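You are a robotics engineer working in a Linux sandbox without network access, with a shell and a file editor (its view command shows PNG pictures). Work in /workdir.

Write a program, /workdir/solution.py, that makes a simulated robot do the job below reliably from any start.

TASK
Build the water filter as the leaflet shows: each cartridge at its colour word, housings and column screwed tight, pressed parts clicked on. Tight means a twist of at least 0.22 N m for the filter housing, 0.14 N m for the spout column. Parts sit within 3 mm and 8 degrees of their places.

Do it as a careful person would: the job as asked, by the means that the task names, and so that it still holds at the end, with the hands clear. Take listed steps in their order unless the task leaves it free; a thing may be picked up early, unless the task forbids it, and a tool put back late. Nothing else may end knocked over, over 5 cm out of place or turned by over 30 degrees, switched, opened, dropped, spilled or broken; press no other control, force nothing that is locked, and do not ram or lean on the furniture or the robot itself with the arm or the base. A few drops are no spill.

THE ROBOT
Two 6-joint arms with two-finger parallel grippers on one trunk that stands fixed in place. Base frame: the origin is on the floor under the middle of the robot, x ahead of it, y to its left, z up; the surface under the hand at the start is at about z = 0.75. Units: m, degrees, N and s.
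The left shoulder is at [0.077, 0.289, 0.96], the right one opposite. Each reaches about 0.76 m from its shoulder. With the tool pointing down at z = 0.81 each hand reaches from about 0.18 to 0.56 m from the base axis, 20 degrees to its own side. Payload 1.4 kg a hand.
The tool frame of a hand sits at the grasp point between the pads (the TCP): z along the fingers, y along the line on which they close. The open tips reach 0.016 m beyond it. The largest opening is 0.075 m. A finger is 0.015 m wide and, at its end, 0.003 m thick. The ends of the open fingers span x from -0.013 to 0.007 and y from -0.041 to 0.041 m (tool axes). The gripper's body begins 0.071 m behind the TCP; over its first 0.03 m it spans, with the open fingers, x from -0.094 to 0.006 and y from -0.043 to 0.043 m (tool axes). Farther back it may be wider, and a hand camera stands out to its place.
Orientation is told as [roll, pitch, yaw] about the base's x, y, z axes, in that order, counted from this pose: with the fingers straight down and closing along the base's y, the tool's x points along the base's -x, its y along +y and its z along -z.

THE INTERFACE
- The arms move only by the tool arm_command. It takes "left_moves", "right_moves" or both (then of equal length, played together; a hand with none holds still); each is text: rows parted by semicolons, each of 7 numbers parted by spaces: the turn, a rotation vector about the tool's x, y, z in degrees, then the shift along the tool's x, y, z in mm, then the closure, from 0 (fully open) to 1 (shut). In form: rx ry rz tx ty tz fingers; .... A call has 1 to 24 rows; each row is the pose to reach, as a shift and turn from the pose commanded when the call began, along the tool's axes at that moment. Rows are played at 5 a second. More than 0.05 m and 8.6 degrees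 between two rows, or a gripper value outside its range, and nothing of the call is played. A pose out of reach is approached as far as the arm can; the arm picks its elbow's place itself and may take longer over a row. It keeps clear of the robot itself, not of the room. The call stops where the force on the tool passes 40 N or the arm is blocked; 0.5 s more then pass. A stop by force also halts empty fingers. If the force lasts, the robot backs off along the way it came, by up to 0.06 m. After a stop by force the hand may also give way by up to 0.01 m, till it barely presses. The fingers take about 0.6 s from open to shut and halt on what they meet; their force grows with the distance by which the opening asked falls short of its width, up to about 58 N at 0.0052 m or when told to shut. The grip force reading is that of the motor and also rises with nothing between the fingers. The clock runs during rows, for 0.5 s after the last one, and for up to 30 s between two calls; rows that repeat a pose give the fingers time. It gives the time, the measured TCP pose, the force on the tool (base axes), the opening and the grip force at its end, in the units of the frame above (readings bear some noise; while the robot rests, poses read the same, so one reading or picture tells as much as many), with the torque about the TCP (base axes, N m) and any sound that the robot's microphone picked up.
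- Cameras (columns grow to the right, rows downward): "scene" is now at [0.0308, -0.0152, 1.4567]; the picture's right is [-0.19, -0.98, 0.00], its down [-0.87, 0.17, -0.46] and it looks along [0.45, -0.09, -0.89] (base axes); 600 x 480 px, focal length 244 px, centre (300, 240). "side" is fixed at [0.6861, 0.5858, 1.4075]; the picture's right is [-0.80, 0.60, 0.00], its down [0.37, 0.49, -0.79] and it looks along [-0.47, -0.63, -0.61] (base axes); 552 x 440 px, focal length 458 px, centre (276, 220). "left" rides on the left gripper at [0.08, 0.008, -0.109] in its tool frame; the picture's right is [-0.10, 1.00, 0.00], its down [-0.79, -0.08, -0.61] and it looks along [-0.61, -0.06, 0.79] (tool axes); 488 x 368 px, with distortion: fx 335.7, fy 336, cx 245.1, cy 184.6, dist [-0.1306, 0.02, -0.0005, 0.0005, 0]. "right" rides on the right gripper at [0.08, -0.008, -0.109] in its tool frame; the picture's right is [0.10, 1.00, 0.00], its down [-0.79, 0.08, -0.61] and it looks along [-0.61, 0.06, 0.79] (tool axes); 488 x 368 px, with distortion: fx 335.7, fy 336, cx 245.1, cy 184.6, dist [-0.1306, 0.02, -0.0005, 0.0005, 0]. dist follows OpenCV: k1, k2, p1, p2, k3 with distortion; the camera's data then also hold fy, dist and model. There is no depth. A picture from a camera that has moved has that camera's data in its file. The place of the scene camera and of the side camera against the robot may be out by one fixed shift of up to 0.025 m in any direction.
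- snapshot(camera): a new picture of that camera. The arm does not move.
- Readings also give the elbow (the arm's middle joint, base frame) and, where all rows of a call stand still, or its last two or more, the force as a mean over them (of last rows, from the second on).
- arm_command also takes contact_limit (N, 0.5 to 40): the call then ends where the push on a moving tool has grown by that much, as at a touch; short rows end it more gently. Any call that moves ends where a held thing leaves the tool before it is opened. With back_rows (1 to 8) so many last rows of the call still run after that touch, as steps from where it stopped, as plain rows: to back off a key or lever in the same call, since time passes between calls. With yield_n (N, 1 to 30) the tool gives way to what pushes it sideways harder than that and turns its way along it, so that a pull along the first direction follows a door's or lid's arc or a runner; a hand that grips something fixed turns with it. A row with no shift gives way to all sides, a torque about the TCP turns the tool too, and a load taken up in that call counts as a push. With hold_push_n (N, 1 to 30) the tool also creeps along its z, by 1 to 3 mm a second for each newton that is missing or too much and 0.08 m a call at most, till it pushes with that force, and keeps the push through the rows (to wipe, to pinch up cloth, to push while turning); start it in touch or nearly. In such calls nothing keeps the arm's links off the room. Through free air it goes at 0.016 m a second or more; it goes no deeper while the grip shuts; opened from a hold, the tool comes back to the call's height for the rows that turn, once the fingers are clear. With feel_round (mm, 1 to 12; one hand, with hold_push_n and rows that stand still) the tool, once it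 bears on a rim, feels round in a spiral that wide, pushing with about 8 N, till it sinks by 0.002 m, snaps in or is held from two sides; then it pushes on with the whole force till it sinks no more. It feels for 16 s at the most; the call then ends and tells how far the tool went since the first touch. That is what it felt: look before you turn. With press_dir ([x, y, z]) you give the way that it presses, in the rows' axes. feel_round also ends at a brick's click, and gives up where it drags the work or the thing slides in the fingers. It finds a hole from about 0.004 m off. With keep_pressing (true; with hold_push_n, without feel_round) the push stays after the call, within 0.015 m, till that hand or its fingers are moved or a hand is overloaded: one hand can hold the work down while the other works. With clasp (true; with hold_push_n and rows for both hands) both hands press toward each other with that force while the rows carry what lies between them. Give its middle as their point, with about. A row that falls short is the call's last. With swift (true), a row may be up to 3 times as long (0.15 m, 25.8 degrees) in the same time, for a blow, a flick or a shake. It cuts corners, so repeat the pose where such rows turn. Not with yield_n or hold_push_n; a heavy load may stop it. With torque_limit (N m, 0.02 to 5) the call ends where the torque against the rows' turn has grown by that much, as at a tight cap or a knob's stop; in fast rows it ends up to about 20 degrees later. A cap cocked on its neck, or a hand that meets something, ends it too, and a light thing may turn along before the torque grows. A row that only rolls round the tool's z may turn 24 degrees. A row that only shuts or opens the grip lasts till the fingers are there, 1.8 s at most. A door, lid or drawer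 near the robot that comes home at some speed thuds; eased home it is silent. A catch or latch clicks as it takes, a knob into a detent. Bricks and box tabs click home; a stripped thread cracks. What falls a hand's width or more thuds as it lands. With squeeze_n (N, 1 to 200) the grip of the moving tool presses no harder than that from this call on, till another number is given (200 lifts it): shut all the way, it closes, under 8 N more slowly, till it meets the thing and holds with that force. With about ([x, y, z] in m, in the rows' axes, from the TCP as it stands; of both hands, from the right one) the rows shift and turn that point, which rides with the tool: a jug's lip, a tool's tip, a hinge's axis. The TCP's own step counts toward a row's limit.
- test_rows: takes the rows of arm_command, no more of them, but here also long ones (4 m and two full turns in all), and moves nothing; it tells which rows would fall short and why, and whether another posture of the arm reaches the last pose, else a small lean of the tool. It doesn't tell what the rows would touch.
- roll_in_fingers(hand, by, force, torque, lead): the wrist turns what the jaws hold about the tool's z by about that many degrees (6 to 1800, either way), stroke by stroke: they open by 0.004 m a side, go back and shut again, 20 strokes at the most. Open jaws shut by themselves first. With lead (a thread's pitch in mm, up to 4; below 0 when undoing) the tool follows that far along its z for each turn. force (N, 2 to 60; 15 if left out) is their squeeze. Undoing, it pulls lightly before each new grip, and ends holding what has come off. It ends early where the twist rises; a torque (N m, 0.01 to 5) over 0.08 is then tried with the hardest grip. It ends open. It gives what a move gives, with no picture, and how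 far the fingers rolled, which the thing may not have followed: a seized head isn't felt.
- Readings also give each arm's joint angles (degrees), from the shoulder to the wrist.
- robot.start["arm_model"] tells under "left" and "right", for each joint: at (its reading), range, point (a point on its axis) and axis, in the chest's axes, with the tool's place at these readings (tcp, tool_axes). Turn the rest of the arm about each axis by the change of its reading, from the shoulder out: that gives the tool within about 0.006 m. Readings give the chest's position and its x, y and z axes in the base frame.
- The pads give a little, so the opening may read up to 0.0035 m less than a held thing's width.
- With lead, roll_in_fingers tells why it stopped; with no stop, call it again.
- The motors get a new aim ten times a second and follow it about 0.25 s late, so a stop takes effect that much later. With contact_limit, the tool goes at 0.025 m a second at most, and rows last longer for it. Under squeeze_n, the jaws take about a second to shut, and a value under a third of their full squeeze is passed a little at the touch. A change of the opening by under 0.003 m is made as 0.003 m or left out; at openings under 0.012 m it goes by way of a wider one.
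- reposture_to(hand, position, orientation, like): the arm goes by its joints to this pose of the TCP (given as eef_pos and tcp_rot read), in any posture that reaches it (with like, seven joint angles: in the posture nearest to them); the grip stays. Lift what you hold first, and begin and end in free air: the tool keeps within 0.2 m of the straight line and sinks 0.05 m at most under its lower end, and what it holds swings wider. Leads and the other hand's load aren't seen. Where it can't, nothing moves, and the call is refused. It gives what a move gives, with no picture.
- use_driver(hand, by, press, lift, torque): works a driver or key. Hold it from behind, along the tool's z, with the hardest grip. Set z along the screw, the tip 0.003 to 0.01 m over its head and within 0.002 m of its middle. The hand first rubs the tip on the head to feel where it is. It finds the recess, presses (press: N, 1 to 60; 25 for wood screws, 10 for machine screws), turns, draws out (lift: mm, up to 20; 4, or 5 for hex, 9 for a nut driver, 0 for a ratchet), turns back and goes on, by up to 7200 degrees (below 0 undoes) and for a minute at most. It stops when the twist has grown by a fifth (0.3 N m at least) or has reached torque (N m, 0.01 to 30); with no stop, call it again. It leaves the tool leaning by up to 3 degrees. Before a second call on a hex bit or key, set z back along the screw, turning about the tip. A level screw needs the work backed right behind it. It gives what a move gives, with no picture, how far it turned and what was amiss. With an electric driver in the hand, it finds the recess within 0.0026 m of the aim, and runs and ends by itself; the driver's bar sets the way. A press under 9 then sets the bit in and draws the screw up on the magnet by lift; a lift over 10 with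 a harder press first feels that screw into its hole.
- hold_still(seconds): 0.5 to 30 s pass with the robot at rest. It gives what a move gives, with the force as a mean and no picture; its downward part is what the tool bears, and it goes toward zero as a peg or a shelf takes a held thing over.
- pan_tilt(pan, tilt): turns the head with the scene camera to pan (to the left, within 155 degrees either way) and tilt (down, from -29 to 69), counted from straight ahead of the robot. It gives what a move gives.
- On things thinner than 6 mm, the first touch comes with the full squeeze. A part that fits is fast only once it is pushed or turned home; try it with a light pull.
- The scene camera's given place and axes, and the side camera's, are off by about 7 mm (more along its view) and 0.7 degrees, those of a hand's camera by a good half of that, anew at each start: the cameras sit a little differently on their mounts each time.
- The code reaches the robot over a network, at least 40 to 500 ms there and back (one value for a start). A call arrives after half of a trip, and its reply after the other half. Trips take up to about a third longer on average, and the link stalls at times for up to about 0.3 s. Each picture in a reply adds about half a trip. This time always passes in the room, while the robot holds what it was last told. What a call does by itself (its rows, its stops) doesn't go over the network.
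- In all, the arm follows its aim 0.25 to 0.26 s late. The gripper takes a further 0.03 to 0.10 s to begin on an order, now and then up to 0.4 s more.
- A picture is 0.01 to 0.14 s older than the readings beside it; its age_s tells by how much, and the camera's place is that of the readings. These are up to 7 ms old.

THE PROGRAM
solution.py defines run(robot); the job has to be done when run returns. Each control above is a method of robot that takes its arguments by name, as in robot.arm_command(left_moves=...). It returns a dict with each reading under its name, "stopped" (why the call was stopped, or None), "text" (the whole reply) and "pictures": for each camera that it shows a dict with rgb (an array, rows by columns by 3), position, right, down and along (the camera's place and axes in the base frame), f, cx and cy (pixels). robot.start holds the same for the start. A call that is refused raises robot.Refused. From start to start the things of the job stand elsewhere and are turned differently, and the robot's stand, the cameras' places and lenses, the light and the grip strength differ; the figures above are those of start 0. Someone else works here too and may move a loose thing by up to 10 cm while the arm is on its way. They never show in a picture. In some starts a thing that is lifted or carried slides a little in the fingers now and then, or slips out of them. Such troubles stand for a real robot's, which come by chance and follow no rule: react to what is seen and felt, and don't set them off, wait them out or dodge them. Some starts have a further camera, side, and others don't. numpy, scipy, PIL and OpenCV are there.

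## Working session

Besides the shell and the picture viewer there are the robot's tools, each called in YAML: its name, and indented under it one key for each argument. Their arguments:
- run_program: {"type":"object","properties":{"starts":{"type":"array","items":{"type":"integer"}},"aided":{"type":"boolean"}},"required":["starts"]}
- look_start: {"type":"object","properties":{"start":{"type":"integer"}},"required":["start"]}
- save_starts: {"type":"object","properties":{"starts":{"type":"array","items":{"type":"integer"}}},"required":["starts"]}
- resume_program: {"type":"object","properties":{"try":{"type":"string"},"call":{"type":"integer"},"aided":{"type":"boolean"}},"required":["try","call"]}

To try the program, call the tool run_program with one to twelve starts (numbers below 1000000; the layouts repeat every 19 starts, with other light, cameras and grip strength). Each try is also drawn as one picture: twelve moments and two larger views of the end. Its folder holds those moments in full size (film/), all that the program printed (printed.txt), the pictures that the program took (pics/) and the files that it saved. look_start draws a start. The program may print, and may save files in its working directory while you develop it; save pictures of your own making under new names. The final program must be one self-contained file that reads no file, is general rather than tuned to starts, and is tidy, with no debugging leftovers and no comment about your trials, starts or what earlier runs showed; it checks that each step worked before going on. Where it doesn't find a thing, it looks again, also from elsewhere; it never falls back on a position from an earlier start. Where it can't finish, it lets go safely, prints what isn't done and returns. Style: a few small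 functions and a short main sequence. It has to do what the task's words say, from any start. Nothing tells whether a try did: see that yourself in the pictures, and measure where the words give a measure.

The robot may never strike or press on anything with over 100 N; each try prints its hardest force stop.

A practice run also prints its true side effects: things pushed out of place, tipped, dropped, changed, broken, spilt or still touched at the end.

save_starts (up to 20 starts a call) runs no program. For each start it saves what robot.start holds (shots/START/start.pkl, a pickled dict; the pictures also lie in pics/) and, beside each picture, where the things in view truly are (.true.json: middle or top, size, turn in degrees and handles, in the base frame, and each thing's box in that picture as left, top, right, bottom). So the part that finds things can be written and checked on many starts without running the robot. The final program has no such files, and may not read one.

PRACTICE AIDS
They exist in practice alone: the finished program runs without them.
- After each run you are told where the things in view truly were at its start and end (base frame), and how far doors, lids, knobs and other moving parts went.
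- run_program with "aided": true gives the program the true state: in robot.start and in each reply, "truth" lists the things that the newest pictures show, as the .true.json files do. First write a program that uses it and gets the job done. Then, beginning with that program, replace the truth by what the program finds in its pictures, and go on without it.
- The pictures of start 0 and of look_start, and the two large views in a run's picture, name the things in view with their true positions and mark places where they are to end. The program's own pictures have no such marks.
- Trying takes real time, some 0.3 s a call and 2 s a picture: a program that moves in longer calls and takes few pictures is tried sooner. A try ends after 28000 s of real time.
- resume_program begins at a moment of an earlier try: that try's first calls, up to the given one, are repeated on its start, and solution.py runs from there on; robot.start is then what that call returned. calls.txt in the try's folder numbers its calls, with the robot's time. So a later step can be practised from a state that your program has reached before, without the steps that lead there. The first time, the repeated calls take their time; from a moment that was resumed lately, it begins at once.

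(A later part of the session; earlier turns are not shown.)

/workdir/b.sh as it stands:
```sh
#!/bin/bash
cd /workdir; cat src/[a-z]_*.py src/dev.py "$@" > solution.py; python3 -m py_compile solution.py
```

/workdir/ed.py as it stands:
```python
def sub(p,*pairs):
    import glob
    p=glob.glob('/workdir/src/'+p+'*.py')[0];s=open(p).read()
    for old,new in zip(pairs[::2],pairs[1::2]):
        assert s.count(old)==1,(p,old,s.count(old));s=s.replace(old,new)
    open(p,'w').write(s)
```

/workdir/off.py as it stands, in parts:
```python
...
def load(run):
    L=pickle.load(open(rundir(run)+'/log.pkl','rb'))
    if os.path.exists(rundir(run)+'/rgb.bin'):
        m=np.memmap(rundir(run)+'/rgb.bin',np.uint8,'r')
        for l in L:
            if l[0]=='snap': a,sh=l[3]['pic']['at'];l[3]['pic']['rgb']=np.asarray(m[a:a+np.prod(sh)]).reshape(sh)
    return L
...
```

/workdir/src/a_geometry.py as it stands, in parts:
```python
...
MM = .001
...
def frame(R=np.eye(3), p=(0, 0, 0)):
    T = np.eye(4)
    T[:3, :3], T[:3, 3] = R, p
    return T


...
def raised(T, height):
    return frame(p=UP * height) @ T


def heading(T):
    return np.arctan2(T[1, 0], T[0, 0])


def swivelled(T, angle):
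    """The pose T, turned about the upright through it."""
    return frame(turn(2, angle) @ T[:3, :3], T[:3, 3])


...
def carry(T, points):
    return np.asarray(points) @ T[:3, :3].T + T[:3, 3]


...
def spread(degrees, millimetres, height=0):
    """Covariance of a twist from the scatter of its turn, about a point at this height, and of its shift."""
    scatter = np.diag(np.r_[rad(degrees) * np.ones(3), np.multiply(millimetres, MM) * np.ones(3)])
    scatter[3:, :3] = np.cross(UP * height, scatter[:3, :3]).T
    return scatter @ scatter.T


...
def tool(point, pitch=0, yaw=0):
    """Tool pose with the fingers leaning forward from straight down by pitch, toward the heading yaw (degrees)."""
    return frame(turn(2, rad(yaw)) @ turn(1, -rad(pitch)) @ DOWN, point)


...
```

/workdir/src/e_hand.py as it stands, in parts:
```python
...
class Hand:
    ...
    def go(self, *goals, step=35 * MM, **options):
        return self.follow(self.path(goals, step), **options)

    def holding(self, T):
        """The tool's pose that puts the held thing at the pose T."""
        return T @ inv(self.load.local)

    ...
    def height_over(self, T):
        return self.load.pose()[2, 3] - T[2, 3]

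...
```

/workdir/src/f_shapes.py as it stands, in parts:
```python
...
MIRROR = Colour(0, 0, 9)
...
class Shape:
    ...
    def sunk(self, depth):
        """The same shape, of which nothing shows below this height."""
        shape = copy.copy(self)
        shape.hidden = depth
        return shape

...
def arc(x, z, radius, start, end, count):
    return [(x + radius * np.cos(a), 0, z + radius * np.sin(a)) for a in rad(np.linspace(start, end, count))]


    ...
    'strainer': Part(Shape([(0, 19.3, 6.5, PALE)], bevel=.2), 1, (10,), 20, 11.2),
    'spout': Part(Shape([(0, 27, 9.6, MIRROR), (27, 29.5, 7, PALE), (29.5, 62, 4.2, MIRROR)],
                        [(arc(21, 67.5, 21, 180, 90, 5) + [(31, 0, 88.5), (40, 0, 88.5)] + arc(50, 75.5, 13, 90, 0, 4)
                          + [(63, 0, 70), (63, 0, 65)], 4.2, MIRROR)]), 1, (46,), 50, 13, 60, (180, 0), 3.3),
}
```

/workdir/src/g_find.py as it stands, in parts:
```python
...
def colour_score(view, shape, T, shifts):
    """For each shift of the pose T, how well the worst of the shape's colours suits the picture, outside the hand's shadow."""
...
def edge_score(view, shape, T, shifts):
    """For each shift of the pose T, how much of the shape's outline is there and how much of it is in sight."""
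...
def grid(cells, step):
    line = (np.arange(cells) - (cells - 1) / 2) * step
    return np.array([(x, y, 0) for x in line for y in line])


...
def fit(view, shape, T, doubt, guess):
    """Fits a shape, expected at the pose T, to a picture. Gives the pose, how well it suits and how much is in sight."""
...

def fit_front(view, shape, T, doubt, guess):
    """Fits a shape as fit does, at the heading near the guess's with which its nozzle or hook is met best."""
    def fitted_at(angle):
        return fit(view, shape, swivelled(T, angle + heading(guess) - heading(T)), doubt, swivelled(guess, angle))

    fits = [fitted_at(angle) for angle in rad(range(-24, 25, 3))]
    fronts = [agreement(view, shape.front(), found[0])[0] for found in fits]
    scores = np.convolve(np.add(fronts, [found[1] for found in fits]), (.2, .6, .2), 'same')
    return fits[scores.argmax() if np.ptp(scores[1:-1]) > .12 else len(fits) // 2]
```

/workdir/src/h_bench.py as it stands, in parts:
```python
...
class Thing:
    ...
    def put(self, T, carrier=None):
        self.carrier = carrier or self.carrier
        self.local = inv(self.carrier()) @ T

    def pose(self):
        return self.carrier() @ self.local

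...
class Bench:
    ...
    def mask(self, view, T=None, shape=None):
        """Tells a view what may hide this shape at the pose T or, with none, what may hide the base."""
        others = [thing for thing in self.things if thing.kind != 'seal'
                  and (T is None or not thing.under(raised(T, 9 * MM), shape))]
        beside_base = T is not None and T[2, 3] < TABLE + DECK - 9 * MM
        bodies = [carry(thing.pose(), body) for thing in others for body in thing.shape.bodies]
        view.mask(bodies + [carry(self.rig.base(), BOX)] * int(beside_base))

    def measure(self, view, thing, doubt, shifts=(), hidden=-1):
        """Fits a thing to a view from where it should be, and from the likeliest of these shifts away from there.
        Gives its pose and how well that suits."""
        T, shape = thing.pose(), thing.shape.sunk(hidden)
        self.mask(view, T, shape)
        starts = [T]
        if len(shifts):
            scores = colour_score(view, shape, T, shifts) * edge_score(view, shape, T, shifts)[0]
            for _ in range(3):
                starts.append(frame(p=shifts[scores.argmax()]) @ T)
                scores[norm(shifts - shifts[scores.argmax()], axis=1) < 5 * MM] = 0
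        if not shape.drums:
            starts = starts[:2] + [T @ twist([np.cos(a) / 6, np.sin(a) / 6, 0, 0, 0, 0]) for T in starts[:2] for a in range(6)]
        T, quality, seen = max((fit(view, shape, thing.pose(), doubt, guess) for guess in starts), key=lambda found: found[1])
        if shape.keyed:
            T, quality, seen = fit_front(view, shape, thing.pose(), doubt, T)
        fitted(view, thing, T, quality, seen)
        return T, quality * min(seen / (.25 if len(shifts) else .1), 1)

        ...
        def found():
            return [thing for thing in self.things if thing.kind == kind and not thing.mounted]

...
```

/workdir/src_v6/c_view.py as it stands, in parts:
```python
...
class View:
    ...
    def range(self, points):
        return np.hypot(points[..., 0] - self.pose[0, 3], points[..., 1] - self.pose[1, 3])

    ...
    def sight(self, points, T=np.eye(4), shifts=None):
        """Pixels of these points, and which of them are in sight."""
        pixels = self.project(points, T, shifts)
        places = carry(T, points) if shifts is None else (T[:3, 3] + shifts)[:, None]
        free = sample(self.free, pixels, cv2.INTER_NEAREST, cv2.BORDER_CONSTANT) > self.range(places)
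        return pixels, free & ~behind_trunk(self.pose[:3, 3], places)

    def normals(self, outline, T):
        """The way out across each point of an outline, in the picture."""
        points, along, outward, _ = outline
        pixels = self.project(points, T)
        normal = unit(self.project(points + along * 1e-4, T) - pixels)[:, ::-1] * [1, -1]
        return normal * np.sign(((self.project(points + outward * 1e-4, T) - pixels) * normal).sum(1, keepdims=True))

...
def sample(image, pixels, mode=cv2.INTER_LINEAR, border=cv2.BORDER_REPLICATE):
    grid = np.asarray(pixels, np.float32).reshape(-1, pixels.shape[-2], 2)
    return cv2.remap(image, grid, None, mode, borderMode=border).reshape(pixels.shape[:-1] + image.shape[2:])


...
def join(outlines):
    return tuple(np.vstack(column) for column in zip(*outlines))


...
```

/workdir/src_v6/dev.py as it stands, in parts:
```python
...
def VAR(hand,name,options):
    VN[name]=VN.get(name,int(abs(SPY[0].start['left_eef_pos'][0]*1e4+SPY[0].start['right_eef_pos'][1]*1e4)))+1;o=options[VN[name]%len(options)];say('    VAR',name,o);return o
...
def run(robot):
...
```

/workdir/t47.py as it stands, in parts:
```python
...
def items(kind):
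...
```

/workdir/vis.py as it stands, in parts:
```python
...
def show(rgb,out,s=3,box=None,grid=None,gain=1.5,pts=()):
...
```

```bash
cd /workdir && cat ed.py && python3 - <<'E'
from ed import sub
s=open('src/g_find.py').read()
i=s.index('def fit_front')
s=s[:i]+'''def sharpness(view, shape, T):
    """How much of a shape's outline lies on edges that stand out from what is right beside them."""
    outline = shape.outline(carry(inv(T), view.pose[:3, 3]))
    (pixels, seen), normals = view.sight(outline[0], T), view.normals(outline, T)
    profile = sample(view.rgb, pixels[:, None] + np.arange(-4.5, 4.6, .75)[:, None] * normals[:, None])
    change = norm(profile[:, 2:] - profile[:, :-2], axis=2) / (profile.mean((1, 2))[:, None] + 15)
    return np.clip((change[:, 4:7].max(1) - change[:, [0, 1, -2, -1]].mean(1)) / .1, 0, 1)[seen].sum() / (seen.sum() + 3)


def front_angle(view, shape, T):
    """How far a shape's nozzle or hook is turned from the pose T: nought, unless it clearly shows elsewhere."""
    angles, front = rad(np.arange(-24, 25)), shape.front()
    scores = [max(sharpness(view, front, swivelled(T, angle) @ frame(p=(0, y * MM, 0))) for y in (-.5, 0, .5)) for angle in angles]
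    scores = np.convolve(scores, (.25, .5, .25), 'same')
    best = (scores - .25 * abs(angles)).argmax()
    return angles[best] * (scores[best] > np.median(scores) + .18)
'''
open('src/g_find.py','w').write(s)
sub('h_','''        T, quality, seen = max((fit(view, shape, thing.pose(), doubt, guess) for guess in starts), key=lambda found: found[1])
        if shape.keyed:
            T, quality, seen = fit_front(view, shape, thing.pose(), doubt, T)
''','''        T, quality, seen = max((fit(view, core, thing.pose(), doubt, guess) for guess in starts), key=lambda found: found[1])
        if shape.keyed:
            angle = front_angle(view, shape, T)
            T, quality, seen = fit(view, shape, swivelled(thing.pose(), angle), doubt, swivelled(T, angle))
''','''        T, shape = thing.pose(), thing.shape.sunk(hidden)
        self.mask(view, T, shape)
''','''        T, shape, core = thing.pose(), thing.shape, thing.shape.core.sunk(hidden)
        self.mask(view, T, shape)
''','colour_score(view, shape, T, shifts) * edge_score(view, shape, T, shifts)[0]','colour_score(view, core, T, shifts) * edge_score(view, core, T, shifts)[0]')
sub('f_','''(29.5, 62, 4.2, MIRROR)],
                        [(arc(21, 67.5, 21, 180, 90, 5) + [(31, 0, 88.5), (40, 0, 88.5)] + arc(50, 75.5, 13, 90, 0, 4)
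                          + [(63, 0, 70), (63, 0, 65)], 4.2, MIRROR)])''','''(29.5, 62, 4.1, MIRROR)],
                        [(arc(21, 67.5, 21, 180, 90, 7) + [(x, 0, 88.5) for x in range(25, 47, 4)] + arc(50, 75.5, 13, 90, 0, 8)
                          + [(63, 0, z) for z in (72, 69, 66, 63)], 4, MIRROR)])''')
E
./b.sh; cat > t50.py <<'E'
from t47 import *
kind=sys.argv[1]
for v in items(kind):
    out=[];held=abs(norm(v.tool[:3,3]-v.T[:3,3]))<.06
    for e in (0,7,-7,15):
        v.thing.carrier=world;v.thing.put(frame(p=(.001,-.001,0))@swivelled(v.T,rad(e)))
        T,q=v.b.measure(v,v.thing,spread((.7,1,1),(2.5,2.5,2)),grid(5,.002))
        out.append('%5.1f q%.2f %4.1f'%(np.degrees(heading(inv(v.T)@T)),q,norm((T-v.T)[:2,3])*1000))
    print(v.run[-3:],v.n,'H' if held else ' ',' | '.join(out))
E
(python3 t50.py elbow > v/e.txt &  python3 t50.py spout > v/s.txt; wait); cat v/e.txt v/s.txt
```

```text
def sub(p,*pairs):
    import glob
    p=glob.glob('/workdir/src/'+p+'*.py')[0];s=open(p).read()
    for old,new in zip(pairs[::2],pairs[1::2]):
        assert s.count(old)==1,(p,old,s.count(old));s=s.replace(old,new)
    open(p,'w').write(s)
100 615    -0.6 q0.62  0.5 |  -0.6 q0.61  0.5 |  -1.0 q0.62  0.3 |  -0.6 q0.62  0.5
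100 618    -0.9 q0.63  0.2 |  -0.9 q0.62  0.2 |  -0.9 q0.62  0.2 |  -0.9 q0.62  0.2
100 628    -0.4 q0.61  0.5 |   0.1 q0.59  0.6 |  -3.6 q0.53  0.7 |   0.2 q0.60  0.5
100 631 H   0.0 q0.44  0.4 |   7.0 q0.39  0.4 |  -7.0 q0.43  0.3 |  15.0 q0.45  0.3
100 635 H  -0.1 q0.59  0.0 |  -0.5 q0.58  0.0 |  -0.5 q0.58  0.1 |  -0.0 q0.59  0.1
100 642    -3.4 q0.50  0.8 |  -2.1 q0.52  0.4 |  -3.4 q0.50  0.9 |  -3.4 q0.50  0.9
100 649 H  -0.9 q0.61  0.4 |  -0.9 q0.61  0.4 |  -1.0 q0.61  0.4 |  -0.9 q0.60  0.4
100 651 H  -1.3 q0.61  0.4 |  -1.0 q0.61  0.3 |  -1.5 q0.61  0.2 |  -1.0 q0.61  0.4
100 674    -0.2 q0.60  0.2 |  -0.2 q0.59  0.1 |  -0.3 q0.59  0.2 |  -0.2 q0.60  0.2
102 598     0.2 q0.61  0.1 |   0.1 q0.61  0.2 |  -0.1 q0.61  0.1 |   0.1 q0.61  0.1
102 601 H   0.1 q0.50  0.3 |   0.2 q0.50  0.2 |   0.2 q0.50  0.2 |   0.3 q0.50  0.4
102 605 H   0.3 q0.48  0.0 |   0.7 q0.46  0.1 |   0.7 q0.46  0.1 |   0.3 q0.48  0.0
102 607 H  -0.1 q0.50  0.5 |  -0.1 q0.50  0.5 |  -0.0 q0.50  0.5 |  -0.1 q0.50  0.6
102 620    -0.5 q0.61  0.3 |  -0.5 q0.62  0.4 |  -0.9 q0.62  0.4 |  -0.5 q0.61  0.5
102 622    -0.8 q0.61  0.2 |  -0.7 q0.62  0.2 |  -1.3 q0.61  0.3 |  -0.7 q0.62  0.2
107 528    -1.1 q0.59  0.2 |  -1.2 q0.59  0.3 |  -1.2 q0.58  0.2 |  -1.4 q0.58  0.1
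107 530     1.0 q0.58  0.5 |   1.0 q0.58  0.6 |   1.1 q0.58  0.6 |   1.0 q0.58  0.5
107 533 H   0.5 q0.50  0.2 |   0.8 q0.49  0.2 |   0.8 q0.50  0.2 |   1.3 q0.49  0.1
107 538 H   1.7 q0.71  0.2 |   2.1 q0.71  0.3 |   1.4 q0.73  0.1 |   2.1 q0.70  0.3
107 557     1.0 q0.72  0.3 |   0.8 q0.71  0.2 |   0.8 q0.71  0.2 |   1.0 q0.71  0.3
107 559     0.1 q0.68  0.4 |   0.1 q0.67  0.5 |  -1.2 q0.67  0.4 |   0.6 q0.67  0.4
107 561    -0.4 q0.65  1.0 |   1.3 q0.64  0.7 |  -1.5 q0.64  1.0 |   1.3 q0.63  0.8
107 563    -0.1 q0.65  0.3 |   6.9 q0.61  0.3 |  -0.6 q0.65  0.2 |  14.1 q0.59  0.6
111 827    -1.6 q0.62  0.0 |  -1.6 q0.62  0.1 |  -1.6 q0.63  0.1 |  -1.5 q0.63  0.1
111 830 H  -1.1 q0.56  0.2 |  -1.3 q0.55  0.2 |  -1.3 q0.55  0.1 |  -1.1 q0.56  0.1
111 834 H  -2.6 q0.64  0.1 |  -2.6 q0.65  0.1 |  -2.6 q0.64  0.1 |  -2.5 q0.63  0.1
111 846    -1.5 q0.65  0.1 |  -1.5 q0.65  0.3 |  -1.5 q0.65  0.1 |  -1.5 q0.64  0.2
114 540    -0.8 q0.59  0.2 |  -0.6 q0.60  0.1 |  -0.8 q0.61  0.2 |  -0.6 q0.59  0.2
114 543 H  -0.1 q0.70  0.2 |  -0.2 q0.69  0.2 |  -0.2 q0.69  0.2 |  -0.2 q0.69  0.2
114 549 H   0.3 q0.64  0.5 |   0.4 q0.64  0.5 |  -0.0 q0.62  0.3 |   0.3 q0.64  0.4
114 557     0.1 q0.65  0.1 |   0.5 q0.65  0.1 |   0.1 q0.65  0.1 |   0.1 q0.65  0.1
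114 560 H  -0.3 q0.67  0.2 |   0.3 q0.65  0.1 |  -0.3 q0.67  0.1 |  -0.3 q0.67  0.1
114 564 H   0.4 q0.64  0.2 |   1.1 q0.64  0.3 |  -0.1 q0.60  0.1 |   1.1 q0.64  0.3
114 566 H   0.8 q0.61  0.2 |   1.6 q0.64  0.1 |   0.8 q0.61  0.0 |   1.6 q0.65  0.1
114 568 H   0.2 q0.67  0.4 |   0.7 q0.69  0.4 |  -0.6 q0.66  0.8 |   0.9 q0.69  0.2
114 596     0.1 q0.63  0.3 |   0.6 q0.67  0.4 |  -1.3 q0.59  0.5 |   0.6 q0.67  0.4
114 598     0.4 q0.62  0.3 |   2.4 q0.60  0.6 |   0.4 q0.61  0.3 |   2.3 q0.60  0.8
115 607    -0.8 q0.60  0.4 |  -0.8 q0.59  0.4 |  -1.1 q0.60  0.3 |  -0.8 q0.60  0.5
115 610 H  -1.3 q0.53  0.0 |  -1.7 q0.52  0.1 |  -1.3 q0.53  0.0 |  -1.3 q0.53  0.0
115 615 H  -0.8 q0.51  1.1 |   0.3 q0.51  0.6 |   0.3 q0.52  0.5 |  -0.0 q0.52  0.8
115 617 H  -0.4 q0.55  0.4 |  -0.4 q0.55  0.3 |  -0.3 q0.54  0.4 |  -0.4 q0.55  0.4
115 630    -1.0 q0.59  0.1 |  -0.9 q0.61  0.1 |  -0.9 q0.61  0.1 |  -1.1 q0.59  0.1
117 530     0.7 q0.63  0.3 |   0.7 q0.63  0.3 |   0.8 q0.62  0.2 |   0.8 q0.62  0.3
117 533 H   0.8 q0.64  0.3 |   0.8 q0.63  0.2 |   0.8 q0.64  0.3 |   0.7 q0.63  0.3
117 537 H   0.4 q0.76  0.1 |   0.3 q0.76  0.1 |   0.4 q0.76  0.2 |   0.4 q0.76  0.0
117 550     0.3 q0.70  0.1 |   0.3 q0.71  0.1 |   0.3 q0.71  0.1 |   0.7 q0.73  0.2
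129 512    -0.7 q0.59  0.2 |  -0.3 q0.57  0.3 |  -0.7 q0.58  0.3 |  -0.8 q0.58  0.3
129 515 H   0.0 q0.00  1.4 |   7.0 q0.00  1.4 |  -7.0 q0.00  1.4 |  15.0 q0.00  1.4
129 520 H   1.0 q0.66  0.6 |   0.6 q0.66  0.7 |   1.0 q0.66  0.5 |   0.6 q0.66  0.5
129 528    -0.2 q0.60  0.3 |  -0.2 q0.60  0.2 |  -0.6 q0.61  0.2 |  -0.2 q0.61  0.3
129 531 H  -0.1 q0.63  0.3 |  -0.1 q0.62  0.2 |   0.0 q0.62  0.2 |  -0.1 q0.61  0.3
129 535 H  -0.4 q0.61  0.2 |  -0.4 q0.61  0.2 |  -0.3 q0.61  0.1 |  -0.4 q0.61  0.1
129 557     0.8 q0.59  0.2 |   0.7 q0.59  0.5 |   0.7 q0.59  0.5 |   0.7 q0.59  0.5
t97 596     0.4 q0.60  0.2 |   0.7 q0.60  0.3 |   0.3 q0.60  0.2 |   0.3 q0.61  0.2
t97 599 H   0.5 q0.52  0.0 |   0.2 q0.52  0.2 |   0.1 q0.52  0.0 |   0.2 q0.52  0.2
t97 603 H  -0.2 q0.54  0.1 |  -0.2 q0.54  0.2 |  -0.2 q0.53  0.2 |  -0.1 q0.53  0.1
t97 615     0.5 q0.60  0.1 |   0.5 q0.60  0.1 |   0.4 q0.60  0.1 |   0.6 q0.61  0.2
100 658    -0.5 q0.62  0.3 |  -0.5 q0.62  0.2 |  -0.8 q0.62  0.1 |  -0.5 q0.62  0.3
100 661 H  -0.0 q0.00  1.4 |   7.0 q0.00  1.4 |  -7.0 q0.00  1.4 |  15.0 q0.00  1.4
100 665 H  -0.3 q0.70  0.5 |   7.3 q0.55  0.2 |  12.9 q0.53  0.7 |  14.5 q0.51  0.9
100 671    -0.1 q0.54  0.2 |  -0.1 q0.54  0.2 |  -0.0 q0.54  0.1 |  -0.1 q0.54  0.2
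100 674 H  -0.7 q0.32  0.2 |  -0.4 q0.32  0.1 |  -0.7 q0.33  0.1 |  -0.6 q0.32  0.1
100 679 H  -0.1 q0.54  0.1 |  -0.2 q0.54  0.1 |  -0.3 q0.54  0.0 |  -0.4 q0.54  0.0
100 691    -0.7 q0.56  0.3 |  -0.7 q0.56  0.3 |  -0.8 q0.57  0.2 |  -0.7 q0.56  0.3
102 711    -0.6 q0.46  2.5 |  -0.6 q0.42  1.5 |   0.3 q0.45  0.6 |  -0.6 q0.42  1.4
102 714     0.1 q0.57  4.0 |   0.2 q0.57  4.0 |   0.1 q0.57  4.0 |   0.2 q0.56  4.3
102 718    -0.7 q0.60  1.3 |  -0.7 q0.60  0.9 |  -6.7 q0.31  2.6 |  -0.4 q0.59  0.9
102 721 H   2.6 q0.49  1.8 |   2.3 q0.50  0.9 |  -7.7 q0.39  0.3 |   2.5 q0.45  1.9
102 772    -1.1 q0.51  0.3 |   3.9 q0.36  0.7 |  -1.1 q0.52  0.2 |   3.0 q0.37  0.7
111 949     3.7 q0.53  1.4 |   5.0 q0.38  2.0 |   4.7 q0.40  1.9 |   6.1 q0.36  1.6
111 952 H   0.3 q0.60  2.1 |   0.3 q0.60  2.0 |   0.1 q0.61  2.2 |   0.4 q0.59  1.8
111 956    -0.0 q0.64  0.6 |   0.0 q0.64  1.8 |   0.1 q0.67  0.2 |  14.7 q0.39  0.2
111 959 H   0.5 q0.56  2.4 |   8.4 q0.34  2.8 |  -8.2 q0.46  1.4 |  14.0 q0.41  1.1
111 972     4.1 q0.40  0.7 |   5.7 q0.37  1.5 |  -6.2 q0.42  1.2 |  15.7 q0.32  2.2
114 695    -2.5 q0.61  0.8 |   1.1 q0.34  3.4 |  -3.1 q0.62  1.0 |  -3.2 q0.63  1.0
114 698     0.4 q0.55  1.6 |   6.1 q0.33  1.4 |  -6.5 q0.51  1.3 |  14.3 q0.40  1.5
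114 701    -0.3 q0.63  1.2 |  -0.3 q0.64  0.8 |  -0.4 q0.62  0.4 |   0.0 q0.60  1.6
114 704     0.2 q0.58  1.0 |   0.5 q0.54  0.5 |   0.3 q0.56  0.8 |   0.5 q0.57  0.7
114 722     0.2 q0.52  0.6 |   6.1 q0.50  0.7 |  -5.2 q0.50  0.1 |  15.7 q0.39  0.2
115 722    -2.8 q0.60  3.9 |   0.3 q0.29  2.6 |  -2.4 q0.60  3.5 |  -2.2 q0.62  3.8
115 725     0.5 q0.60  1.5 |   0.5 q0.57  0.8 |   0.5 q0.55  0.4 |   0.5 q0.58  0.8
115 729    -0.5 q0.52  1.5 |   7.5 q0.41  1.2 |  -6.2 q0.36  0.6 |  14.8 q0.49  2.6
115 732 H   0.1 q0.59  1.5 |  -1.5 q0.44  1.9 |  -7.2 q0.36  2.1 |  -1.7 q0.47  2.1
115 746     0.2 q0.52  0.6 |  -4.4 q0.46  0.4 |  -5.3 q0.47  0.4 |  -4.5 q0.47  0.4
117 652     0.9 q0.62  0.2 |   0.9 q0.61  0.3 |   0.4 q0.61  0.1 |   0.9 q0.63  0.3
117 655     0.6 q0.56  0.5 |   0.7 q0.56  0.3 |   0.4 q0.54  1.0 |   0.6 q0.55  0.4
117 658     0.8 q0.60  0.7 |   0.7 q0.56  0.7 |   0.5 q0.57  0.6 |   0.8 q0.58  0.5
117 661     0.3 q0.57  0.4 |   0.5 q0.59  0.7 |   0.4 q0.57  0.6 |   0.3 q0.57  0.5
117 673     4.2 q0.40  0.8 |   4.3 q0.42  0.5 |   4.3 q0.39  1.1 |   5.1 q0.42  0.1
129 693     3.9 q0.53  1.3 |   5.3 q0.46  0.7 |  -0.3 q0.57  1.0 |   5.2 q0.45  0.8
129 696    -3.2 q0.62  0.2 |  -3.1 q0.60  0.1 |  -3.2 q0.58  0.7 |  -3.1 q0.59  0.2
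129 699     0.3 q0.66  0.9 |   0.3 q0.67  1.1 |   0.3 q0.66  1.1 |   0.2 q0.65  0.9
129 702     1.3 q0.53  0.1 |  -0.1 q0.54  0.4 |  -0.1 q0.54  0.5 |  -0.1 q0.53  0.4
129 714    -0.1 q0.47  0.2 |   6.2 q0.34  1.6 |  -0.2 q0.50  0.1 |  -0.1 q0.48  0.2
t97 716    -5.8 q0.57  0.9 |  -5.0 q0.53  0.7 |  -6.0 q0.53  0.8 |  -4.2 q0.57  0.3
t97 719    -7.2 q0.62  1.1 |   7.3 q0.35  0.5 |  -7.2 q0.63  1.4 |   0.9 q0.56  1.1
t97 723    -0.0 q0.50  0.5 |   7.7 q0.50  0.9 |  -7.3 q0.52  1.2 |  15.7 q0.53  0.4
t97 725    -0.2 q0.43  0.1 |   7.7 q0.48  3.4 |  -7.5 q0.52  3.7 |  15.2 q0.49  2.2
t97 735    -3.4 q0.49  1.7 |  -3.5 q0.48  1.9 |  -6.0 q0.55  1.5 |  -5.9 q0.55  1.6
100 893     0.3 q0.56  0.6 |   0.9 q0.59  0.5 |  -0.5 q0.55  0.4 |   0.9 q0.57  0.4
100 896     0.1 q0.51  1.4 |   0.5 q0.50  0.3 |   0.3 q0.53  0.5 |   0.4 q0.50  0.4
100 901     0.4 q0.66  0.1 |   0.4 q0.67  0.3 |   0.4 q0.65  0.2 |   0.4 q0.64  0.1
100 923     0.4 q0.64  1.1 |   0.4 q0.63  1.2 |   0.4 q0.66  1.1 |   0.4 q0.63  1.2
100 945     0.4 q0.67  1.7 |   7.2 q0.32  0.2 |   0.4 q0.67  1.6 |   0.4 q0.66  1.6
100 966     0.5 q0.67  1.4 |   0.5 q0.67  1.5 |   0.5 q0.68  1.3 |   0.5 q0.67  1.4
100 987     0.3 q0.64  1.3 |   0.3 q0.62  1.5 |  -7.8 q0.45  0.3 |   0.3 q0.62  1.4
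100 1008     0.4 q0.64  1.1 |   0.4 q0.64  1.3 |   0.4 q0.64  1.2 |   0.4 q0.64  1.2
100 1030     0.5 q0.57  1.0 |   0.4 q0.52  0.5 |   0.5 q0.53  0.3 |   0.5 q0.59  0.9
```

```bash
cd /workdir && cat t31.py; python3 - <<'E'
from ed import sub
s=open('src/g_find.py').read()
i=s.index('def front_angle')
s=s[:i]+'''def fit_front(view, shape, T, doubt, guess):
    """Fits a shape as fit does, but tries the headings near the guess's at which its nozzle or hook seems to show."""
    def worth(found):
        return found[1] + sharpness(view, front, found[0]) - .12 * min(abs(heading(inv(guess) @ found[0])) / rad(4), 1)

    angles, front = rad(np.arange(-24, 25)), shape.front()
    scores = [max(sharpness(view, front, swivelled(guess, angle) @ frame(p=(0, y * MM, 0))) for y in (-.5, 0, .5)) for angle in angles]
    scores, likely = np.convolve(scores, (.25, .5, .25), 'same'), [0]
    for _ in range(4):
        likely.append(angles[scores.argmax()])
        scores[abs(angles - likely[-1]) < rad(3.5)] = 0
    return max((fit(view, shape, swivelled(T, angle), doubt, swivelled(guess, angle)) for angle in likely), key=worth)
'''
open('src/g_find.py','w').write(s)
sub('h_','''            angle = front_angle(view, shape, T)
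            T, quality, seen = fit(view, shape, swivelled(thing.pose(), angle), doubt, swivelled(T, angle))
''','''            T, quality, seen = fit_front(view, shape, thing.pose(), doubt, T)
''')
E
./b.sh;(python3 t50.py elbow > v/e.txt &  python3 t50.py spout > v/s.txt; wait); awk '{m=0;for(i=3;i<=NF;i++) if($(i+1)~/^q/ && ($i>3||$i<-3)) m=1; if(m) print}' v/e.txt; echo; cat v/s.txt
```

```text
from off import *
import off
# in-hand fits of held things against truth
TN={'housing':'filter housing','orange cartridge':'mineral','black cartridge':'carbon','white cartridge':'sediment','cap':'cartridge cap','limiter':'limiter','strainer':'strainer','column':'column','seal':'seal','elbow':'elbow','spout':'spout','knob':'knob'}
say=lambda *a:None;fitted=lambda *a:None
off.say=say;off.fitted=fitted
LV={k:p.levels[0]*MM for k,p in PARTS.items()}
for run in sys.argv[1:]:
    txt=open(rundir(run)+'/dev.txt').read()
    import re
    ns=sorted({int(n) for n in re.findall(r'#(\d+) fit [a-z ]+ held',txt)})
    for v in views(run,ns):
        kind,T0=v.fits[0][:2];v.pose=v.fits[0][4];b=benchof(v);thing=min((t for t in b.things if t.kind==kind),key=lambda t:norm(t.pose()-T0));thing.put(T0)
        if kind=='seal': continue
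        level=(v.tool@[0,0,.01,1])[2]-T0[2,3]-.007;g=Grip(None,level,0,0);res=[]
        m=b.measure
        def mm(*a,**k): r=m(*a,**k);res.append(r);return r
        b.measure=mm;t0=time.time()
        T,q=in_fingers(b,v,thing,g)
        t=min((t for t in v.truth if TN[kind] in t['name']),key=lambda t:norm(t['centre']-T0[:3,3]),default=None)
        c=lambda T:carry(T,UP*thing.shape.height/2)
        if abs(res[0][0]-res[1][0])[2,3]>.004 or T is res[1][0] or q<.35 or abs(T-T0)[:3,3].max()>.003: print(run[-3:],v.n,kind[:7],about(v.tool),'lv%.0f'%(level*1000),' | '.join('q%.2f e%.2f l%.2f %s r%.1f'%(r[1],agreement(v,thing.shape,r[0])[0],agreement(v,thing.shape,r[0],True)[0],((r[0]-T0)[:3,3]*1000).round(0),deg(inv(T0)@r[0])[1]) for r in res),'SLID' if T is res[1][0] else '','truth',t and (((t['centre']-c(T))*1000).round(),t['tilt']),'%.1fs'%(time.time()-t0))
100 631 H   0.0 q0.44  0.4 |   7.0 q0.39  0.4 |  -7.0 q0.43  0.3 |  15.0 q0.45  0.3
100 642    -3.4 q0.50  0.8 |  -2.1 q0.52  0.4 |  -3.4 q0.50  0.9 |  -3.4 q0.50  0.9
102 605 H   0.3 q0.48  0.0 |   5.8 q0.49  0.1 |   0.7 q0.46  0.1 |   0.3 q0.48  0.0
111 834 H  -1.4 q0.67  0.7 |  -1.3 q0.67  0.6 |  -5.4 q0.57  0.5 |  -1.3 q0.69  0.6
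115 615 H  12.8 q0.69  0.2 |  13.4 q0.66  0.2 |  13.3 q0.68  0.2 |  14.2 q0.68  0.3
115 617 H  -0.4 q0.55  0.4 |   9.0 q0.66  0.1 |  12.5 q0.67  0.1 |  12.8 q0.68  0.3
129 515 H   0.0 q0.00  1.4 |   7.0 q0.00  1.4 |  -7.0 q0.00  1.4 |  15.0 q0.00  1.4
t97 603 H  -0.2 q0.54  0.1 |   6.1 q0.64  0.2 |  -0.2 q0.53  0.2 |  -0.1 q0.53  0.1
100 661 H  -0.0 q0.00  1.4 |   7.0 q0.00  1.4 |  -7.0 q0.00  1.4 |  15.0 q0.00  1.4

102 711     0.1 q0.46  3.4 |  -0.6 q0.42  1.5 |   0.3 q0.45  0.6 |  -0.6 q0.42  1.4
102 714     0.1 q0.57  4.0 |   0.2 q0.57  4.0 |   0.1 q0.57  4.0 |   0.2 q0.56  4.3
102 718    -0.4 q0.56  0.8 |  -0.7 q0.60  0.9 |  -0.6 q0.60  1.1 |  -0.4 q0.59  0.9
102 721 H   0.4 q0.77  1.1 |   2.3 q0.50  0.9 |  -0.6 q0.58  1.0 |   0.2 q0.70  0.9
102 772    -1.1 q0.51  0.3 |  -1.2 q0.52  0.4 |  -1.1 q0.52  0.2 |  -1.1 q0.49  0.4
111 949     0.8 q0.61  0.2 |   1.1 q0.61  0.3 |   0.8 q0.61  0.2 |   1.0 q0.61  0.2
111 952 H   0.3 q0.60  2.1 |   0.3 q0.60  2.0 |   0.1 q0.61  2.2 |   0.4 q0.59  1.8
111 956    -0.0 q0.64  0.6 |   0.0 q0.64  1.8 |   0.1 q0.67  0.2 |   0.1 q0.64  0.1
111 959 H   0.5 q0.56  2.4 |   0.5 q0.55  2.3 |   0.6 q0.55  2.2 |   0.5 q0.56  2.4
111 972     0.1 q0.49  0.2 |   5.7 q0.37  1.5 |  -0.0 q0.50  0.1 |   0.6 q0.49  0.2
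114 695    -2.5 q0.61  0.8 |  -3.0 q0.63  1.1 |  -3.1 q0.62  1.0 |  -3.2 q0.63  1.0
114 698     0.4 q0.55  1.6 |   0.8 q0.58  1.2 |  -0.2 q0.61  0.2 |   0.9 q0.56  0.7
114 701    -0.3 q0.63  1.2 |  -0.3 q0.64  0.8 |  -0.4 q0.62  0.4 |   0.0 q0.60  1.6
114 704     0.2 q0.58  1.0 |   0.5 q0.54  0.5 |   0.5 q0.55  0.9 |   0.5 q0.57  0.7
114 722     0.2 q0.52  0.6 |   6.1 q0.50  0.7 |  -5.2 q0.50  0.1 |   1.3 q0.52  0.1
115 722    -2.8 q0.60  3.9 |  -3.5 q0.33  4.1 |  -2.4 q0.60  3.5 |  -2.2 q0.62  3.8
115 725     0.5 q0.60  1.5 |   0.5 q0.57  0.8 |   0.5 q0.55  0.4 |   0.5 q0.58  0.8
115 729    -2.0 q0.55  1.6 |  -1.1 q0.66  2.7 |  -1.9 q0.57  1.6 |  -2.0 q0.58  2.0
115 732 H   0.1 q0.59  1.5 |  -1.5 q0.44  1.9 |  -1.5 q0.51  2.4 |  -1.7 q0.47  2.1
115 746     0.2 q0.52  0.6 |   0.2 q0.52  0.5 |  -6.0 q0.49  1.1 |  -4.5 q0.47  0.4
117 652     0.9 q0.62  0.2 |   0.9 q0.61  0.3 |   1.0 q0.61  0.3 |   0.9 q0.63  0.3
117 655     0.2 q0.59  1.5 |   0.7 q0.56  0.3 |   0.4 q0.54  1.0 |   0.6 q0.55  0.4
117 658     0.8 q0.60  0.7 |   0.7 q0.56  0.7 |   0.5 q0.57  0.6 |   0.8 q0.58  0.5
117 661     0.3 q0.57  0.4 |   0.5 q0.59  0.7 |   0.4 q0.57  0.6 |   0.3 q0.57  0.5
117 673    -0.6 q0.48  0.2 |   4.3 q0.42  0.5 |   4.3 q0.39  1.1 |  -0.7 q0.49  0.3
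129 693     0.3 q0.58  0.8 |   0.7 q0.56  0.5 |  -0.3 q0.57  1.0 |   0.6 q0.57  0.7
129 696    -3.2 q0.60  0.5 |  -3.1 q0.60  0.1 |  -3.2 q0.58  0.7 |  -3.1 q0.59  0.2
129 699     0.3 q0.66  0.9 |   0.3 q0.67  1.1 |   0.3 q0.66  1.1 |   0.2 q0.65  0.9
129 702    -2.1 q0.58  0.2 |  -0.1 q0.54  0.4 |  -0.1 q0.54  0.5 |  -0.1 q0.53  0.4
129 714    -0.1 q0.47  0.2 |  -0.2 q0.49  0.2 |  -0.2 q0.50  0.1 |   3.9 q0.52  0.6
t97 716    -5.8 q0.57  0.9 |  -5.0 q0.53  0.7 |  -6.0 q0.53  0.8 |  -4.2 q0.57  0.3
t97 719    -7.2 q0.62  1.1 |   0.9 q0.58  0.8 |  -7.2 q0.63  1.4 |   0.9 q0.56  1.1
t97 723   -12.0 q0.53  0.4 |   7.7 q0.50  0.9 |  -7.3 q0.52  1.2 |  24.5 q0.52  0.4
t97 725    -0.2 q0.43  0.1 |  -9.3 q0.56  1.9 |  -9.1 q0.56  1.7 |  -8.0 q0.57  3.3
t97 735    -7.1 q0.55  1.9 |  -6.1 q0.56  1.9 |  -6.8 q0.56  1.8 |  -5.9 q0.55  1.6
100 893     0.3 q0.56  0.6 |   0.9 q0.59  0.5 |  -0.5 q0.55  0.4 |   0.9 q0.57  0.4
100 896     0.1 q0.51  1.4 |   0.5 q0.50  0.3 |   0.3 q0.53  0.5 |   0.4 q0.50  0.4
100 901     0.4 q0.66  0.1 |   0.4 q0.67  0.3 |   0.4 q0.65  0.2 |   0.4 q0.64  0.1
100 923     0.4 q0.64  1.1 |   0.4 q0.63  1.2 |   0.4 q0.66  1.1 |   0.4 q0.63  1.2
100 945     0.4 q0.67  1.7 |   0.4 q0.67  1.7 |   0.4 q0.67  1.6 |   0.4 q0.66  1.6
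100 966     0.5 q0.67  1.4 |   0.5 q0.67  1.5 |   0.5 q0.68  1.3 |   0.5 q0.67  1.4
100 987     0.3 q0.64  1.3 |   0.3 q0.62  1.5 |   0.3 q0.63  1.3 |   0.3 q0.62  1.4
100 1008     0.4 q0.64  1.1 |   0.4 q0.64  1.3 |   0.4 q0.64  1.2 |   0.4 q0.64  1.2
100 1030     0.5 q0.57  1.0 |   0.4 q0.52  0.5 |   0.5 q0.53  0.3 |   0.5 q0.59  0.9
```

```bash
cd /workdir && python3 - <<'E'
from ed import sub
sub('g_',"- .12 * min(abs(heading(inv(guess) @ found[0])) / rad(4), 1)","- .45 * abs(heading(inv(guess) @ found[0])) ** .5")
E
./b.sh;(python3 t50.py elbow > v/e.txt &  python3 t50.py spout > v/s.txt; wait); cat v/e.txt v/s.txt | awk '{m=0;for(i=3;i<=NF;i++) if($(i+1)~/^q/ && ($i>3.5||$i<-3.5)) m=1; if(m) print}' 
```

```text
100 631 H   0.0 q0.44  0.4 |   7.0 q0.39  0.4 |  -7.0 q0.43  0.3 |  15.0 q0.45  0.3
100 642    -3.4 q0.50  0.8 |  -2.1 q0.52  0.4 |  -3.4 q0.50  0.9 |   4.0 q0.57  0.6
102 605 H   0.3 q0.48  0.0 |   5.8 q0.49  0.1 |   0.7 q0.46  0.1 |   0.3 q0.48  0.0
107 563    -0.1 q0.65  0.3 |   3.0 q0.61  0.5 |  -0.6 q0.65  0.2 |  14.1 q0.59  0.6
111 834 H  -1.4 q0.67  0.7 |  -1.3 q0.67  0.6 |  -5.4 q0.57  0.5 |  -1.3 q0.69  0.6
115 615 H  -0.1 q0.51  0.7 |  13.4 q0.66  0.2 |  13.3 q0.68  0.2 |  14.2 q0.68  0.3
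115 617 H   0.1 q0.54  0.1 |   9.0 q0.66  0.1 |  12.5 q0.67  0.1 |  12.8 q0.68  0.3
129 515 H   0.0 q0.00  1.4 |   7.0 q0.00  1.4 |  -7.0 q0.00  1.4 |  15.0 q0.00  1.4
t97 603 H  -0.2 q0.54  0.1 |   6.1 q0.64  0.2 |  -0.2 q0.53  0.2 |  11.8 q0.62  0.5
100 661 H  -0.0 q0.00  1.4 |   7.0 q0.00  1.4 |  -7.0 q0.00  1.4 |  15.0 q0.00  1.4
111 972     0.1 q0.49  0.2 |   5.7 q0.37  1.5 |  -0.0 q0.50  0.1 |   0.6 q0.49  0.2
114 722     0.2 q0.52  0.6 |   6.1 q0.50  0.7 |  -5.2 q0.50  0.1 |   6.1 q0.51  0.5
115 722    -2.8 q0.60  3.9 |   6.4 q0.39  3.2 |  -2.4 q0.60  3.5 |  -2.2 q0.62  3.8
115 746     0.2 q0.52  0.6 |   0.2 q0.52  0.5 |  -6.0 q0.49  1.1 |  -4.5 q0.47  0.4
117 673    -0.6 q0.48  0.2 |   4.3 q0.42  0.5 |   0.0 q0.46  0.5 |  -0.7 q0.49  0.3
129 702    -2.1 q0.58  0.2 |  -0.1 q0.54  0.4 |  -7.7 q0.45  0.4 |  -0.1 q0.53  0.4
129 714    -0.1 q0.47  0.2 |  -0.2 q0.49  0.2 |  -0.2 q0.50  0.1 |   3.9 q0.52  0.6
t97 716    -5.8 q0.57  0.9 |  -5.0 q0.53  0.7 |  -6.0 q0.53  0.8 |  -4.2 q0.57  0.3
t97 719    -7.2 q0.62  1.1 |   0.9 q0.58  0.8 |  -7.2 q0.63  1.4 |   0.9 q0.56  1.1
t97 723   -12.0 q0.53  0.4 |   7.7 q0.50  0.9 |  -7.3 q0.52  1.2 |  24.5 q0.52  0.4
t97 725    -0.2 q0.43  0.1 |  -9.3 q0.56  1.9 |  -9.1 q0.56  1.7 |  23.9 q0.58  2.6
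t97 735    -7.1 q0.55  1.9 |  -6.1 q0.56  1.9 |  -6.8 q0.56  1.8 |  -5.9 q0.55  1.6
```

```bash
cd /workdir && python3 - <<'E'
from ed import sub
sub('g_',"found[1] + sharpness(view, front, found[0]) - .45 * abs(heading(inv(guess) @ found[0])) ** .5","found[1] + 3 * sharpness(view, front, found[0]) - .7 * abs(heading(inv(guess) @ found[0])) ** .5")
E
./b.sh;(python3 t50.py elbow > v/e.txt &  python3 t50.py spout > v/s.txt; wait); cat v/e.txt v/s.txt | awk '{m=0;for(i=3;i<=NF;i++) if($(i+1)~/^q/ && ($i>3.5||$i<-3.5)) m=1; if(m) print}' 
```

```text
100 631 H   0.0 q0.44  0.4 |   7.0 q0.39  0.4 |  -7.0 q0.43  0.3 |  15.0 q0.45  0.3
111 834 H  -2.6 q0.64  0.1 |  -3.0 q0.61  0.1 |  -5.4 q0.57  0.5 |  -3.0 q0.62  0.1
115 615 H   1.0 q0.49  0.6 |   3.0 q0.49  1.1 |   0.9 q0.50  0.5 |  14.2 q0.68  0.3
115 617 H   0.1 q0.54  0.1 |  12.6 q0.67  0.1 |  -0.3 q0.54  0.4 |  12.8 q0.68  0.3
129 515 H   0.0 q0.00  1.4 |   7.0 q0.00  1.4 |  -7.0 q0.00  1.4 |  15.0 q0.00  1.4
100 661 H  -0.0 q0.00  1.4 |   7.0 q0.00  1.4 |  -7.0 q0.00  1.4 |  15.0 q0.00  1.4
111 972     4.1 q0.40  0.7 |   5.7 q0.37  1.5 |   5.7 q0.39  1.1 |   5.7 q0.40  1.6
114 722     0.2 q0.52  0.6 |   6.1 q0.50  0.7 |  -0.2 q0.48  0.1 |   6.1 q0.51  0.5
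115 746     0.2 q0.52  0.6 |   0.2 q0.52  0.5 |  -6.0 q0.49  1.1 |  -4.5 q0.47  0.4
117 673    -0.6 q0.48  0.2 |   4.3 q0.42  0.5 |   4.3 q0.39  1.1 |  -0.7 q0.49  0.3
129 702    -2.1 q0.58  0.2 |  -0.1 q0.54  0.4 |  -7.7 q0.45  0.4 |  -0.1 q0.53  0.4
129 714    -0.1 q0.47  0.2 |  -0.2 q0.49  0.2 |  -0.2 q0.50  0.1 |   3.9 q0.52  0.6
t97 716    -5.8 q0.57  0.9 |  -5.0 q0.53  0.7 |  -6.0 q0.53  0.8 |  -4.2 q0.57  0.3
t97 719    -7.2 q0.62  1.1 |   0.9 q0.58  0.8 |  -7.2 q0.63  1.4 |   0.9 q0.56  1.1
t97 723   -12.0 q0.53  0.4 |   7.7 q0.50  0.9 |  -7.3 q0.52  1.2 |  24.5 q0.52  0.4
t97 725    -0.2 q0.43  0.1 |  -9.3 q0.56  1.9 |  -9.1 q0.56  1.7 |  23.9 q0.58  2.6
t97 735    -7.1 q0.55  1.9 |  -6.1 q0.56  1.9 |  -6.0 q0.55  1.5 |  -5.9 q0.55  1.6
```

```bash
cd /workdir && python3 - <<'E'
from ed import sub
sub('j_',"abs(angle) < 4:","abs(angle) < 5:")
E
cat > x3.py <<'E'
_approach=approach
def approach(bench,hand,seat):
    T=_approach(bench,hand,seat)
    if hand.load.shape.keyed and int(abs(SPY[0].start['left_eef_pos'][0]*1e4+SPY[0].start['right_eef_pos'][1]*1e4))%3==0:
        a=VAR(hand,'inject',[11,-11]);T=swivelled(T,rad(a));hand.go(hand.holding(raised(T,hand.height_over(T))),step=.01)
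    return T
E
./b.sh x3.py; cp -r src src_v7; df -h . | tail -1; du -sh runs
```

```text
/dev/vda        252G  5.3G   76G   7% /
3.7G	runs
```

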